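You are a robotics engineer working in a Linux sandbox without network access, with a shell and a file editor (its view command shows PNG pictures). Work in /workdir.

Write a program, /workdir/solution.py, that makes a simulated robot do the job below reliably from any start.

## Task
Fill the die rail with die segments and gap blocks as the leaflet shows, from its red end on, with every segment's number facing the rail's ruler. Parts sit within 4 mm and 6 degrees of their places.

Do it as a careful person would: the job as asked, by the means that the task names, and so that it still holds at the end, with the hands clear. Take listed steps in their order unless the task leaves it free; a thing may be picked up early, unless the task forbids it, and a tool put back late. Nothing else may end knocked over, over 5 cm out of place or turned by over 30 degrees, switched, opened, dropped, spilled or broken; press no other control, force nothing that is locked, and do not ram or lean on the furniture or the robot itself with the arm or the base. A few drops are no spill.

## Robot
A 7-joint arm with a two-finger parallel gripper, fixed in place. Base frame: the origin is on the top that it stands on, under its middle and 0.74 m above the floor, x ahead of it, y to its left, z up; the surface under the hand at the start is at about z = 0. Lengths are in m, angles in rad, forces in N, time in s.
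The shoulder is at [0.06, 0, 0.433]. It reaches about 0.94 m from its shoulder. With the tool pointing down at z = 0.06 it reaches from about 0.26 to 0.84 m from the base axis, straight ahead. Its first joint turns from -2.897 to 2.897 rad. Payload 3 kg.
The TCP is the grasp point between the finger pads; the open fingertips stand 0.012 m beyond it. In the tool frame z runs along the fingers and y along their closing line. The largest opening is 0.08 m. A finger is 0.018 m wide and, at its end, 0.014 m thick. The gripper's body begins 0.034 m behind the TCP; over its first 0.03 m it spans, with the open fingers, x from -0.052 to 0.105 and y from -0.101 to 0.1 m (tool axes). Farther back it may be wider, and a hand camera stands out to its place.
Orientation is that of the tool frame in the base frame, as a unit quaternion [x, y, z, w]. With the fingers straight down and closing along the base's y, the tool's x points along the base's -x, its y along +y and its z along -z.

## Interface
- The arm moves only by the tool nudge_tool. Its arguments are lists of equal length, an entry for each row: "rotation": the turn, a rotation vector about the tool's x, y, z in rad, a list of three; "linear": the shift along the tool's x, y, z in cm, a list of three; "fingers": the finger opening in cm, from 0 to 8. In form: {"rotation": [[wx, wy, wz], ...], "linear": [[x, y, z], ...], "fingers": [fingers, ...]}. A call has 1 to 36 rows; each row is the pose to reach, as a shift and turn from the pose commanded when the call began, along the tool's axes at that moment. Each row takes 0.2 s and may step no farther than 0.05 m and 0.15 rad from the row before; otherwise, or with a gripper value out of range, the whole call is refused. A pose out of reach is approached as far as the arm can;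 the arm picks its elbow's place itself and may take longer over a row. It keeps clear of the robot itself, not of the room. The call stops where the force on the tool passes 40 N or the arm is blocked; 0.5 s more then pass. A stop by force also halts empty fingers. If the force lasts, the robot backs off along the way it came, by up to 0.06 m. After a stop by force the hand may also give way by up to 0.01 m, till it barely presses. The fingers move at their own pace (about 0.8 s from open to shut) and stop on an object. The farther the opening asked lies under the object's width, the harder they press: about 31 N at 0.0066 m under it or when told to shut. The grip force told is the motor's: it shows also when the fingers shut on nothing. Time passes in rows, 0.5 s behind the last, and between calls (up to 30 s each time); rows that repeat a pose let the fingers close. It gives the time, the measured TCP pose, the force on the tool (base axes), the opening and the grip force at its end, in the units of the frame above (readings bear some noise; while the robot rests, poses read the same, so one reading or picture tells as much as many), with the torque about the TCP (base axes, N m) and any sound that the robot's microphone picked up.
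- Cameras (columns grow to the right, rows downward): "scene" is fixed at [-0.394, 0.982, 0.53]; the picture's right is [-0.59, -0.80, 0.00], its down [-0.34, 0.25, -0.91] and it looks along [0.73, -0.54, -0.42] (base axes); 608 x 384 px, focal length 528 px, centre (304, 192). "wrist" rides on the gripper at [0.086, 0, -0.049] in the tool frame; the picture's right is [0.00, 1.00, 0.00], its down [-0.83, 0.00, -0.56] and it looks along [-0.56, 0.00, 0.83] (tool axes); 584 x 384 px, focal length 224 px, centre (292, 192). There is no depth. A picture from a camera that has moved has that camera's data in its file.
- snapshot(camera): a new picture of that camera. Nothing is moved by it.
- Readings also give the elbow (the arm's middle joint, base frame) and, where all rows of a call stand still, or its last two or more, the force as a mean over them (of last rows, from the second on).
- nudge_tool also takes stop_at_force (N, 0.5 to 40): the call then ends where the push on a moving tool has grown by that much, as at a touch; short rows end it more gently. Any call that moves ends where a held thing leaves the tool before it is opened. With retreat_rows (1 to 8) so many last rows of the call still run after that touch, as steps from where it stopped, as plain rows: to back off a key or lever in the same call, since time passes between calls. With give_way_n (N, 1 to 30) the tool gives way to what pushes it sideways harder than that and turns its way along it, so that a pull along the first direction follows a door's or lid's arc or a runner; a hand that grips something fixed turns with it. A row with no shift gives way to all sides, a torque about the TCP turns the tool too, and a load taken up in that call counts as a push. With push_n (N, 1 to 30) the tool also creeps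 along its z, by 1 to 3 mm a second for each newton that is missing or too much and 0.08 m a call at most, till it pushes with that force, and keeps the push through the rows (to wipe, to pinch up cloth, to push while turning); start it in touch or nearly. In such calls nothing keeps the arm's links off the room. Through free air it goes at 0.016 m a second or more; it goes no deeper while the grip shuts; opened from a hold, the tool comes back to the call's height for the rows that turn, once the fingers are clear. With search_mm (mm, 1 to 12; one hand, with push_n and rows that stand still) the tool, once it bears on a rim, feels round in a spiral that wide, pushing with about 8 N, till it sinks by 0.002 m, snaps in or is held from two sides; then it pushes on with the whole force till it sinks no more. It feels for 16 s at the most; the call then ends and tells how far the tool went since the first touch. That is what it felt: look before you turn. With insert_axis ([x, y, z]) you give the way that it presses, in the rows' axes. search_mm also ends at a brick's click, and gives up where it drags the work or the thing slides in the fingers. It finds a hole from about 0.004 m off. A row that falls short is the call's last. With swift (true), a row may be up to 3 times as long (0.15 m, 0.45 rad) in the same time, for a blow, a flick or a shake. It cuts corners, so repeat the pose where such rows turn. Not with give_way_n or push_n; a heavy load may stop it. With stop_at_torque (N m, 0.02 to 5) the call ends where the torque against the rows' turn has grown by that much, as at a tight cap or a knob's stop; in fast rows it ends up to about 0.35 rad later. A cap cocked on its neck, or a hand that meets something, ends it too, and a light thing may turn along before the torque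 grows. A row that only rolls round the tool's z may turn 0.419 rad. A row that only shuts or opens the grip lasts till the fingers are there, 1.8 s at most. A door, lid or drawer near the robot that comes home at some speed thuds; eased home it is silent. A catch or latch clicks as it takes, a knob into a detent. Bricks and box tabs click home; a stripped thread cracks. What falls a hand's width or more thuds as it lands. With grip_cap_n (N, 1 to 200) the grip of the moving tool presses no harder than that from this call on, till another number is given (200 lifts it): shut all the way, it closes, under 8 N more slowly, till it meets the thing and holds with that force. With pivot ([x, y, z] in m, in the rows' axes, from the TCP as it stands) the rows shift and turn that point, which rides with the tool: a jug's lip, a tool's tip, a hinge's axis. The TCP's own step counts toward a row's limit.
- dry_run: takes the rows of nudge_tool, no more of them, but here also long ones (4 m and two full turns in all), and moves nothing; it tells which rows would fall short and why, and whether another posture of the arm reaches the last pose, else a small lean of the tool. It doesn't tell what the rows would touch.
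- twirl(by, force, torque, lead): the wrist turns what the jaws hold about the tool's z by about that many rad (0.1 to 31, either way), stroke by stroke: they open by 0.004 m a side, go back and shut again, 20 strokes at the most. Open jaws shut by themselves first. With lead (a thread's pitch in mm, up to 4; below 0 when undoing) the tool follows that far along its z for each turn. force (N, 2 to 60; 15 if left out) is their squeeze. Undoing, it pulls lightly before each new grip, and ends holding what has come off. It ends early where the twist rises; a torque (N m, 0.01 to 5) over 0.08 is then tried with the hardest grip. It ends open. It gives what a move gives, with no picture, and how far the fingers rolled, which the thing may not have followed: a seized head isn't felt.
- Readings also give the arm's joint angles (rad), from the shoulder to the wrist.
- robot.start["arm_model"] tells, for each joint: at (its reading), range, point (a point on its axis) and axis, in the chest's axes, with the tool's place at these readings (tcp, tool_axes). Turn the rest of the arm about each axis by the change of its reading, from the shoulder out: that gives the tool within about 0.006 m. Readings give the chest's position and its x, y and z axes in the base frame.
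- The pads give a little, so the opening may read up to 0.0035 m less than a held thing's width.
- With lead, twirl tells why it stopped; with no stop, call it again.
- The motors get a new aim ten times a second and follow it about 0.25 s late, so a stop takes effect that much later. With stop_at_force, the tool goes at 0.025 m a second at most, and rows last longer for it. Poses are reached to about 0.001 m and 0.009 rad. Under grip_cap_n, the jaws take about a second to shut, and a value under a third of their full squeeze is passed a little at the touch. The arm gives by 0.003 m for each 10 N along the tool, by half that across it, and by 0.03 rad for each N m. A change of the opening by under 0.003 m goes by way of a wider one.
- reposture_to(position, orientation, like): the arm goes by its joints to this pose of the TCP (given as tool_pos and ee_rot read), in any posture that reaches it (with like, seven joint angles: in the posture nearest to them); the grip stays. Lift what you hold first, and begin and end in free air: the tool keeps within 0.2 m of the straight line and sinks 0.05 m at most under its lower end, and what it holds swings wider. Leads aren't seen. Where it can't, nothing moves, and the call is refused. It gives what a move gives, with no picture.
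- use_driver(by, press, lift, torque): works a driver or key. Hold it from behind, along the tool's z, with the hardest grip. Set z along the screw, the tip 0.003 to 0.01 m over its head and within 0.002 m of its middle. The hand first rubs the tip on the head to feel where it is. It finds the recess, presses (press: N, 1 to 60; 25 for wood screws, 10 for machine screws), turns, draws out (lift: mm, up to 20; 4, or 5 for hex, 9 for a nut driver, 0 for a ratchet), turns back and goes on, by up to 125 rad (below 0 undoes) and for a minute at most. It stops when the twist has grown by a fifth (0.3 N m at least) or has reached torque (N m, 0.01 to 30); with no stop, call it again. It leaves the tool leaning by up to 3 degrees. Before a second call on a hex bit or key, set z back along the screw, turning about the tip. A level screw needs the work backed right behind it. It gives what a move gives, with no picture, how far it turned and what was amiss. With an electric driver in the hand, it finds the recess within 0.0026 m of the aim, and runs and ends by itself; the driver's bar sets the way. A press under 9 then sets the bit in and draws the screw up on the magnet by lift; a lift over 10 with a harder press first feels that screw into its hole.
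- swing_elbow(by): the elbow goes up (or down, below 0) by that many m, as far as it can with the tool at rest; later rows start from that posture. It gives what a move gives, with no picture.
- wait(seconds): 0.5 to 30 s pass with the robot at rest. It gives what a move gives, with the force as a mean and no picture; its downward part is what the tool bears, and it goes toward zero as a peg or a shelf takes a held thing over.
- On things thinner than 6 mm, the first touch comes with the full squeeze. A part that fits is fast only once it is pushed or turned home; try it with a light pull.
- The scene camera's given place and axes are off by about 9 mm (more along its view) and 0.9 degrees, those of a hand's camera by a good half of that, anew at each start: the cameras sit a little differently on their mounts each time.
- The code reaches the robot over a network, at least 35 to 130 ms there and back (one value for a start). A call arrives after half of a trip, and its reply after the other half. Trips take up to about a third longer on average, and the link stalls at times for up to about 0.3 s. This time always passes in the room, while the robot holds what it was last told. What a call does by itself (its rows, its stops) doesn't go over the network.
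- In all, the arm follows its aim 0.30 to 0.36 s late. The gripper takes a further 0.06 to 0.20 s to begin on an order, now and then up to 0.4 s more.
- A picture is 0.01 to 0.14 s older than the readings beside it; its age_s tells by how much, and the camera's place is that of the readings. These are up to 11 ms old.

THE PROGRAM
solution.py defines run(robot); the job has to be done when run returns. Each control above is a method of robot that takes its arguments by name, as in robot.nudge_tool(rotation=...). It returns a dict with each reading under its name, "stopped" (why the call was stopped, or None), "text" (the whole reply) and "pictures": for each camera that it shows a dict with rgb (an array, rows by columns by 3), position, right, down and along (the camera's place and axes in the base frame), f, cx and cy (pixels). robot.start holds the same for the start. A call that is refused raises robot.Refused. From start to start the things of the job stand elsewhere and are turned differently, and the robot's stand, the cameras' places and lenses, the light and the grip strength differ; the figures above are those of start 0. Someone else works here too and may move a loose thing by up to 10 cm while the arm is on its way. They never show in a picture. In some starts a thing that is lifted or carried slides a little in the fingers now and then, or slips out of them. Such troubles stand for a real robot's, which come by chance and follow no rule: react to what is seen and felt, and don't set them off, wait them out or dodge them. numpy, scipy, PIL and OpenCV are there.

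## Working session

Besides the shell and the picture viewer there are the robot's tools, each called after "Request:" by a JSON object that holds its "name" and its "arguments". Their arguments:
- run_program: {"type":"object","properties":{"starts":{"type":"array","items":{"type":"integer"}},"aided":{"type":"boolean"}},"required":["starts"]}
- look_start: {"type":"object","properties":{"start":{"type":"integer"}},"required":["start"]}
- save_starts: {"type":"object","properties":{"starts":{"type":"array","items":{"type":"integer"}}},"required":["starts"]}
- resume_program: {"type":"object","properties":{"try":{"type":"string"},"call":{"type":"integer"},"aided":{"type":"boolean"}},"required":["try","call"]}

Start 0 reads:
time_s: 0.0
tool_pos: [0.235, 0.5006, 0.2945]
ee_rot: [0.0, 1.0, 0.0, 0.0]
contact_force: [0.4, -1.1, -0.1]
wrist_torque: [0.0, 0.03, -0.02]
finger_gap: 0.08
finger_force: 0.1
joint angles: [1.201, 0.141, 0.035, 2.276, -0.007, 0.724, 1.241]
elbow: [0.1062, 0.1169, 0.7332]
chest position: [-0.0, 0.0, 0.4332]
chest axes: [[1.0, -0.0004, 0.0], [0.0004, 1.0, 0.0], [0.0, 0.0, 1.0]]
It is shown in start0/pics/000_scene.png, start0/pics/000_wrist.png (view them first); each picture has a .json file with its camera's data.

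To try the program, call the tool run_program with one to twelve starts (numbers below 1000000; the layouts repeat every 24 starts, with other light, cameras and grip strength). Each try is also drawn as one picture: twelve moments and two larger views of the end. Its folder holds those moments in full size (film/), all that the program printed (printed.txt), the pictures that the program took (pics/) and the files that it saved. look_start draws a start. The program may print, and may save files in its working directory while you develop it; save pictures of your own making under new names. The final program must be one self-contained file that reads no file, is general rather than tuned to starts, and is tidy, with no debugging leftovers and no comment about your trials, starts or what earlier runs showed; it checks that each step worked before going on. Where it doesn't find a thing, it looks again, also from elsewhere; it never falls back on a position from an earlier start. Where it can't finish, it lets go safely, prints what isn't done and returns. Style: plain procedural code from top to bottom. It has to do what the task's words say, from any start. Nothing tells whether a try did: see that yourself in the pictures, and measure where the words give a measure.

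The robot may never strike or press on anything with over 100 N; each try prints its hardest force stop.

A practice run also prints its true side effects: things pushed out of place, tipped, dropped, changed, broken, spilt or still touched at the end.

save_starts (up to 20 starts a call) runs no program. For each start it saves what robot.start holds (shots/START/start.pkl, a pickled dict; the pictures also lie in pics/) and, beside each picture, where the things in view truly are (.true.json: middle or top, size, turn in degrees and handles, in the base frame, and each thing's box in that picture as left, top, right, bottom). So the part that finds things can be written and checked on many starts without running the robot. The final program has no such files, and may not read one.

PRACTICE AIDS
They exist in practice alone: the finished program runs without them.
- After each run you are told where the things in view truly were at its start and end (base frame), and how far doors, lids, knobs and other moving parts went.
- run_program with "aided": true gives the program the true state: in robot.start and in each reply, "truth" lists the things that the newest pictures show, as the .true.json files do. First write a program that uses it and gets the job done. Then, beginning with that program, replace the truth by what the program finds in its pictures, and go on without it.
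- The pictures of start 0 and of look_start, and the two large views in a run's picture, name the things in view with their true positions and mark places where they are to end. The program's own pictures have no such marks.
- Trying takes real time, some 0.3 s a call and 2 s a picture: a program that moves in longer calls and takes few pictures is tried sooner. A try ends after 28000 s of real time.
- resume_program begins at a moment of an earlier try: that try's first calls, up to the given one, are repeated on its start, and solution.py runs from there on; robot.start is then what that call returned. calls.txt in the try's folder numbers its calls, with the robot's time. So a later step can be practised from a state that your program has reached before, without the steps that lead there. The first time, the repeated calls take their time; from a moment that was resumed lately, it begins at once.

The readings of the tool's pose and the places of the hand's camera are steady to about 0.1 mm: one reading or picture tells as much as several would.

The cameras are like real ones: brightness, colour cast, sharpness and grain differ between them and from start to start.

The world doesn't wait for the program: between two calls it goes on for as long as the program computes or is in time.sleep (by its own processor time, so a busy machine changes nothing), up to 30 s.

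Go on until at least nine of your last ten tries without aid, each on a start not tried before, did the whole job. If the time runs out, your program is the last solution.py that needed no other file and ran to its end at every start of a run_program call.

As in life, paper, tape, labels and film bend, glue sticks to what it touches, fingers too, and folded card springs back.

```bash
cd /workdir; ls -laR . | head -50; cat start0/pics/*.json; nproc; free -g; python3 -V
```

```text
.:
total 16
drwxr-xr-x  4 agent agent 4096 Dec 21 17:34 .
drwxr-xr-x 22 root  root  4096 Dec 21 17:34 ..
drwxr-xr-x  2 agent agent 4096 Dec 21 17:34 pics
drwxr-xr-x  3 agent agent 4096 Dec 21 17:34 start0

./pics:
total 8
drwxr-xr-x 2 agent agent 4096 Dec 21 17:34 .
drwxr-xr-x 4 agent agent 4096 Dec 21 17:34 ..

./start0:
total 12
drwxr-xr-x 3 agent agent 4096 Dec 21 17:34 .
drwxr-xr-x 4 agent agent 4096 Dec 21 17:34 ..
drwxr-xr-x 2 agent agent 4096 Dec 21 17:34 pics

./start0/pics:
total 608
drwxr-xr-x 2 agent agent   4096 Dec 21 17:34 .
drwxr-xr-x 3 agent agent   4096 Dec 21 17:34 ..
-rw-r--r-- 1 agent agent    196 Jan  1  1970 000_scene.json
-rw-r--r-- 1 agent agent 316205 Jan  1  1970 000_scene.png
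-rw-r--r-- 1 agent agent    195 Jan  1  1970 000_wrist.json
-rw-r--r-- 1 agent agent 283233 Jan  1  1970 000_wrist.png
{"position": [-0.394, 0.982, 0.53], "right": [-0.5943, -0.8042, 0.0], "down": [-0.3363, 0.2485, -0.9084], "along": [0.7306, -0.5399, -0.4181], "f": 527.5, "cx": 304.0, "cy": 192.0, "age_s": 0.088}{"position": [0.149, 0.5005, 0.3433], "right": [0.0005, 1.0, -0.0019], "down": [0.8274, 0.0007, 0.5615], "along": [0.5615, -0.0018, -0.8274], "f": 224.0, "cx": 292.0, "cy": 192.0, "age_s": 0.039}2
               total        used        free      shared  buff/cache   available
Mem:               3           0           3           0           0           3
Swap:              0           0           0
Python 3.13.15
```

View /workdir/start0/pics/000_scene.png

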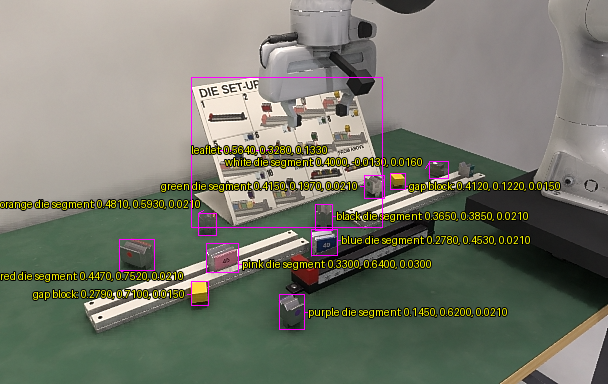

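View /workdir/start0/pics/000_wrist.png

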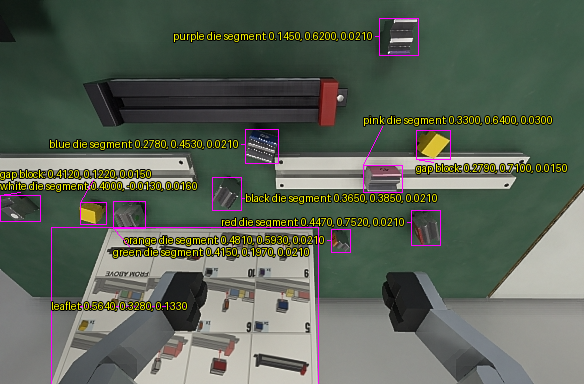

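Request:
{"name": "save_starts", "arguments": {"starts": [0,1,2,3,4,5,6,7,8,9,10,11]}}

```text
shots/0: start.pkl, pics/000_scene.true.json, pics/000_wrist.true.json
shots/1: start.pkl, pics/000_scene.true.json, pics/000_wrist.true.json
shots/2: start.pkl, pics/000_scene.true.json, pics/000_wrist.true.json
shots/3: start.pkl, pics/000_scene.true.json, pics/000_wrist.true.json
shots/4: start.pkl, pics/000_scene.true.json, pics/000_wrist.true.json
shots/5: start.pkl, pics/000_scene.true.json, pics/000_wrist.true.json
shots/6: start.pkl, pics/000_scene.true.json, pics/000_wrist.true.json
shots/7: start.pkl, pics/000_scene.true.json, pics/000_wrist.true.json
shots/8: start.pkl, pics/000_scene.true.json, pics/000_wrist.true.json
shots/9: start.pkl, pics/000_scene.true.json, pics/000_wrist.true.json
shots/10: start.pkl, pics/000_scene.true.json, pics/000_wrist.true.json
shots/11: start.pkl, pics/000_scene.true.json, pics/000_wrist.true.json
```

Request:
{"name": "look_start", "arguments": {"start": 1}}

```text
time_s: 0.0
tool_pos: [0.247, -0.358, 0.2968]
ee_rot: [0.0, 1.0, 0.0, 0.0]
contact_force: [0.0, -0.7, 0.3]
wrist_torque: [0.0, 0.0, -0.02]
finger_gap: 0.08
finger_force: 0.1
joint angles: [-1.084, -0.201, -0.005, 2.691, -0.002, 0.651, -1.089]
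elbow: [0.0685, -0.0153, 0.7573]
chest position: [0.0002, 0.0, 0.433]
chest axes: [[1.0, 0.0004, 0.0], [-0.0004, 1.0, 0.0], [0.0, 0.0, 1.0]]
pictures: runs/002_start1/pics/000_scene.png, runs/002_start1/pics/000_wrist.png
```

Request:
{"name": "save_starts", "arguments": {"starts": [12,13,14,15,16,17,18,19,20,21,22,23]}}

```text
shots/12: start.pkl, pics/000_scene.true.json, pics/000_wrist.true.json
shots/13: start.pkl, pics/000_scene.true.json, pics/000_wrist.true.json
shots/14: start.pkl, pics/000_scene.true.json, pics/000_wrist.true.json
shots/15: start.pkl, pics/000_scene.true.json, pics/000_wrist.true.json
shots/16: start.pkl, pics/000_scene.true.json, pics/000_wrist.true.json
shots/17: start.pkl, pics/000_scene.true.json, pics/000_wrist.true.json
shots/18: start.pkl, pics/000_scene.true.json, pics/000_wrist.true.json
shots/19: start.pkl, pics/000_scene.true.json, pics/000_wrist.true.json
shots/20: start.pkl, pics/000_scene.true.json, pics/000_wrist.true.json
shots/21: start.pkl, pics/000_scene.true.json, pics/000_wrist.true.json
shots/22: start.pkl, pics/000_scene.true.json, pics/000_wrist.true.json
shots/23: start.pkl, pics/000_scene.true.json, pics/000_wrist.true.json
```

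```bash
cd /workdir; ls -R shots/0; cat shots/0/pics/*.true.json; python3 -c "
import pickle
d=pickle.load(open('shots/0/start.pkl','rb'))
for k,v in d.items():
    if k!='pictures': print(k,':',v)
print({k:{a:(b if a!='rgb' else b.shape) for a,b in v.items()} for k,v in d['pictures'].items()})
"
```

```text
shots/0:
pics
start.pkl

shots/0/pics:
000_scene.json
000_scene.png
000_scene.true.json
000_wrist.json
000_wrist.png
000_wrist.true.json
{"time_s": 0.0, "things": [{"name": "red die segment", "centre": [0.447, 0.752, 0.021], "size": [0.05, 0.032, 0.042], "yaw": 26.0, "tilt": 0, "foot_top_z": [0.0, 0.042], "box": [119, 239, 154, 270]}, {"name": "white die segment", "centre": [0.4, -0.013, 0.016], "size": [0.02, 0.032, 0.042], "yaw": 103.0, "tilt": 90, "foot_top_z": [0.0, 0.032], "box": [429, 161, 448, 178]}, {"name": "gap block", "centre": [0.279, 0.71, 0.015], "size": [0.025, 0.032, 0.03], "yaw": 66.0, "tilt": 0, "foot_top_z": [0.0, 0.03], "box": [191, 281, 208, 305]}, {"name": "blue die segment", "centre": [0.278, 0.453, 0.021], "size": [0.04, 0.032, 0.042], "yaw": -109.0, "tilt": 0, "foot_top_z": [0.0, 0.042], "box": [311, 229, 337, 255]}, {"name": "orange die segment", "centre": [0.481, 0.593, 0.021], "size": [0.015, 0.032, 0.042], "yaw": -30.0, "tilt": 0, "foot_top_z": [0.0, 0.042], "box": [198, 213, 216, 235]}, {"name": "green die segment", "centre": [0.415, 0.197, 0.021], "size": [0.03, 0.032, 0.042], "yaw": -4.0, "tilt": 0, "foot_top_z": [0.0, 0.042], "box": [364, 175, 384, 198]}, {"name": "gap block", "centre": [0.412, 0.122, 0.015], "size": [0.025, 0.032, 0.03], "yaw": -115.0, "tilt": 0, "foot_top_z": [0.0, 0.03], "box": [390, 173, 405, 189]}, {"name": "purple die segment", "centre": [0.145, 0.62, 0.021], "size": [0.025, 0.032, 0.042], "yaw": 91.0, "tilt":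 0, "foot_top_z": [0.0, 0.042], "box": [279, 294, 304, 329]}, {"name": "black die segment", "centre": [0.365, 0.385, 0.021], "size": [0.035, 0.032, 0.042], "yaw": 144.0, "tilt": 0, "foot_top_z": [0.0, 0.042], "box": [315, 204, 332, 230]}, {"name": "pink die segment", "centre": [0.33, 0.64, 0.03], "size": [0.045, 0.032, 0.042], "yaw": -90.0, "tilt": 0, "foot_top_z": [0.009, 0.051], "box": [206, 243, 238, 272]}, {"name": "leaflet", "centre": [0.564, 0.328, 0.133], "size": [0.42, 0.193, 0.265], "yaw": -90.0, "tilt": 0, "foot_top_z": [0.0, 0.265], "box": [191, 77, 382, 227]}]}{"time_s": 0.0, "things": [{"name": "red die segment", "centre": [0.447, 0.752, 0.021], "size": [0.05, 0.032, 0.042], "yaw": 26.0, "tilt": 0, "foot_top_z": [0.0, 0.042], "box": [411, 210, 440, 245]}, {"name": "white die segment", "centre": [0.4, -0.013, 0.016], "size": [0.02, 0.032, 0.042], "yaw": 103.0, "tilt": 90, "foot_top_z": [0.0, 0.032], "box": [0, 195, 40, 221]}, {"name": "gap block", "centre": [0.279, 0.71, 0.015], "size": [0.025, 0.032, 0.03], "yaw": 66.0, "tilt": 0, "foot_top_z": [0.0, 0.03], "box": [416, 130, 450, 159]}, {"name": "blue die segment", "centre": [0.278, 0.453, 0.021], "size": [0.04, 0.032, 0.042], "yaw": -109.0, "tilt": 0, "foot_top_z": [0.0, 0.042], "box": [245, 129, 278, 163]}, {"name": "orange die segment", "centre": [0.481, 0.593, 0.021], "size": [0.015, 0.032, 0.042], "yaw": -30.0, "tilt": 0, "foot_top_z": [0.0, 0.042], "box": [331, 229, 350, 252]}, {"name": "green die segment", "centre": [0.415, 0.197, 0.021], "size": [0.03, 0.032, 0.042], "yaw": -4.0, "tilt": 0, "foot_top_z": [0.0, 0.042], "box": [113, 201, 145, 228]}, {"name": "gap block", "centre": [0.412, 0.122, 0.015], "size": [0.025, 0.032, 0.03], "yaw": -115.0, "tilt": 0, "foot_top_z": [0.0, 0.03], "box": [80, 202,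 106, 224]}, {"name": "purple die segment", "centre": [0.145, 0.62, 0.021], "size": [0.025, 0.032, 0.042], "yaw": 91.0, "tilt": 0, "foot_top_z": [0.0, 0.042], "box": [379, 18, 418, 55]}, {"name": "black die segment", "centre": [0.365, 0.385, 0.021], "size": [0.035, 0.032, 0.042], "yaw": 144.0, "tilt": 0, "foot_top_z": [0.0, 0.042], "box": [212, 177, 241, 210]}, {"name": "pink die segment", "centre": [0.33, 0.64, 0.03], "size": [0.045, 0.032, 0.042], "yaw": -90.0, "tilt": 0, "foot_top_z": [0.009, 0.051], "box": [363, 165, 402, 192]}, {"name": "leaflet", "centre": [0.564, 0.328, 0.133], "size": [0.42, 0.193, 0.265], "yaw": -90.0, "tilt": 0, "foot_top_z": [0.0, 0.265], "box": [51, 227, 318, 384]}]}stopped : None
text : time_s: 0.0
tool_pos: [0.235, 0.5006, 0.2945]
ee_rot: [0.0, 1.0, 0.0, 0.0]
contact_force: [0.4, -1.1, -0.1]
wrist_torque: [0.0, 0.03, -0.02]
finger_gap: 0.08
finger_force: 0.1
joint angles: [1.201, 0.141, 0.035, 2.276, -0.007, 0.724, 1.241]
elbow: [0.1062, 0.1169, 0.7332]
chest position: [-0.0, 0.0, 0.4332]
chest axes: [[1.0, -0.0004, 0.0], [0.0004, 1.0, 0.0], [0.0, 0.0, 1.0]]
time_s : 0.0
tool_pos : [0.235, 0.5006, 0.2945]
ee_rot : [0.0, 1.0, 0.0, 0.0]
contact_force : [0.4, -1.1, -0.1]
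wrist_torque : [0.0, 0.03, -0.02]
finger_gap : 0.08
finger_force : 0.1
joint angles : [1.201, 0.141, 0.035, 2.276, -0.007, 0.724, 1.241]
elbow : [0.1062, 0.1169, 0.7332]
chest position : [-0.0, 0.0, 0.4332]
chest axes : [[1.0, -0.0004, 0.0], [0.0004, 1.0, 0.0], [0.0, 0.0, 1.0]]
arm_model : {'at': [1.19991, 0.1405, 0.03526, 2.27661, -0.0075, 0.72449, 1.24075], 'range': [[-2.86234, 2.86234], [-1.72788, 1.72788], [-2.86234, 2.86234], [0.10472, 3.03687], [-2.86234, 2.86234], [-0.57596, 3.12414], [-3.64774, 2.07694]], 'point': [[0.06, 0.0, 0.0], [0.06, 0.0, 0.0], [0.076, 0.0413, 0.3129], [0.1029, 0.1184, 0.3014], [0.2061, 0.4174, 0.0685], [0.2061, 0.4174, 0.0685], [0.2347, 0.5006, -0.0385]], 'axis': [[0.0, 0.0, 1.0], [-0.932, 0.3624, 0.0], [0.0508, 0.1306, 0.9901], [-0.9441, 0.3297, 0.0049], [0.215, 0.6269, -0.7488], [-0.9459, 0.3245, 0.0], [0.0, 0.0, -1.0]], 'slides': [False, False, False, False, False, False, False], 'tcp': [0.2347, 0.5006, -0.1385], 'tool_axes': [[-1.0, 0.0004, 0.0], [0.0003, 1.0, 0.0], [0.0, 0.0, -1.0]]}
{'scene': {'position': array([-0.394,  0.982,  0.53 ]), 'right': array([-0.5943, -0.8042,  0.    ]), 'down': array([-0.3363,  0.2485, -0.9084]), 'along': array([ 0.7306, -0.5399, -0.4181]), 'f': 527.5, 'cx': 304.0, 'cy': 192.0, 'age_s': 0.088, 'rgb': (384, 608, 3)}, 'wrist': {'position': array([0.149 , 0.5005, 0.3433]), 'right': array([ 5.0e-04,  1.0e+00, -1.9e-03]), 'down': array([8.274e-01, 7.000e-04, 5.615e-01]), 'along': array([ 0.5615, -0.0018, -0.8274]), 'f': 224.0, 'cx': 292.0, 'cy': 192.0, 'age_s': 0.039, 'rgb': (384, 584, 3)}}
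```

```bash
cd /workdir; mkdir -p dev; cat > dev/mont.py <<'E'
import pickle,sys,numpy as np,cv2
from PIL import Image
def load(s): return pickle.load(open(f'/workdir/shots/{s}/start.pkl','rb'))
if __name__=='__main__':
  for g in range(4):
    rows=[]
    for s in range(g*6,g*6+6):
        d=load(s)
        a=d['pictures']['scene']['rgb'];b=d['pictures']['wrist']['rgb']
        im=np.ascontiguousarray(np.hstack([a,b]))
        cv2.putText(im,str(s),(5,25),0,0.9,(255,0,0),2)
        rows.append(im)
    W=max(r.shape[1] for r in rows);H=max(r.shape[0] for r in rows)
    rows=[np.pad(r,((0,H-r.shape[0]),(0,W-r.shape[1]),(0,0))) for r in rows]
    Image.fromarray(np.hstack([np.vstack(rows[:3]),np.vstack(rows[3:])])).save(f'/workdir/dev/m{g}.png')
E
python3 dev/mont.py; python3 -c "
from PIL import Image
import pickle
d=pickle.load(open('shots/0/start.pkl','rb'))
Image.fromarray(d['pictures']['scene']['rgb']).resize((1824,1152),Image.BICUBIC).save('dev/a.png')
Image.fromarray(d['pictures']['wrist']['rgb']).resize((1752,1152),Image.BICUBIC).save('dev/b.png')
"
```

```text
(no output)
```

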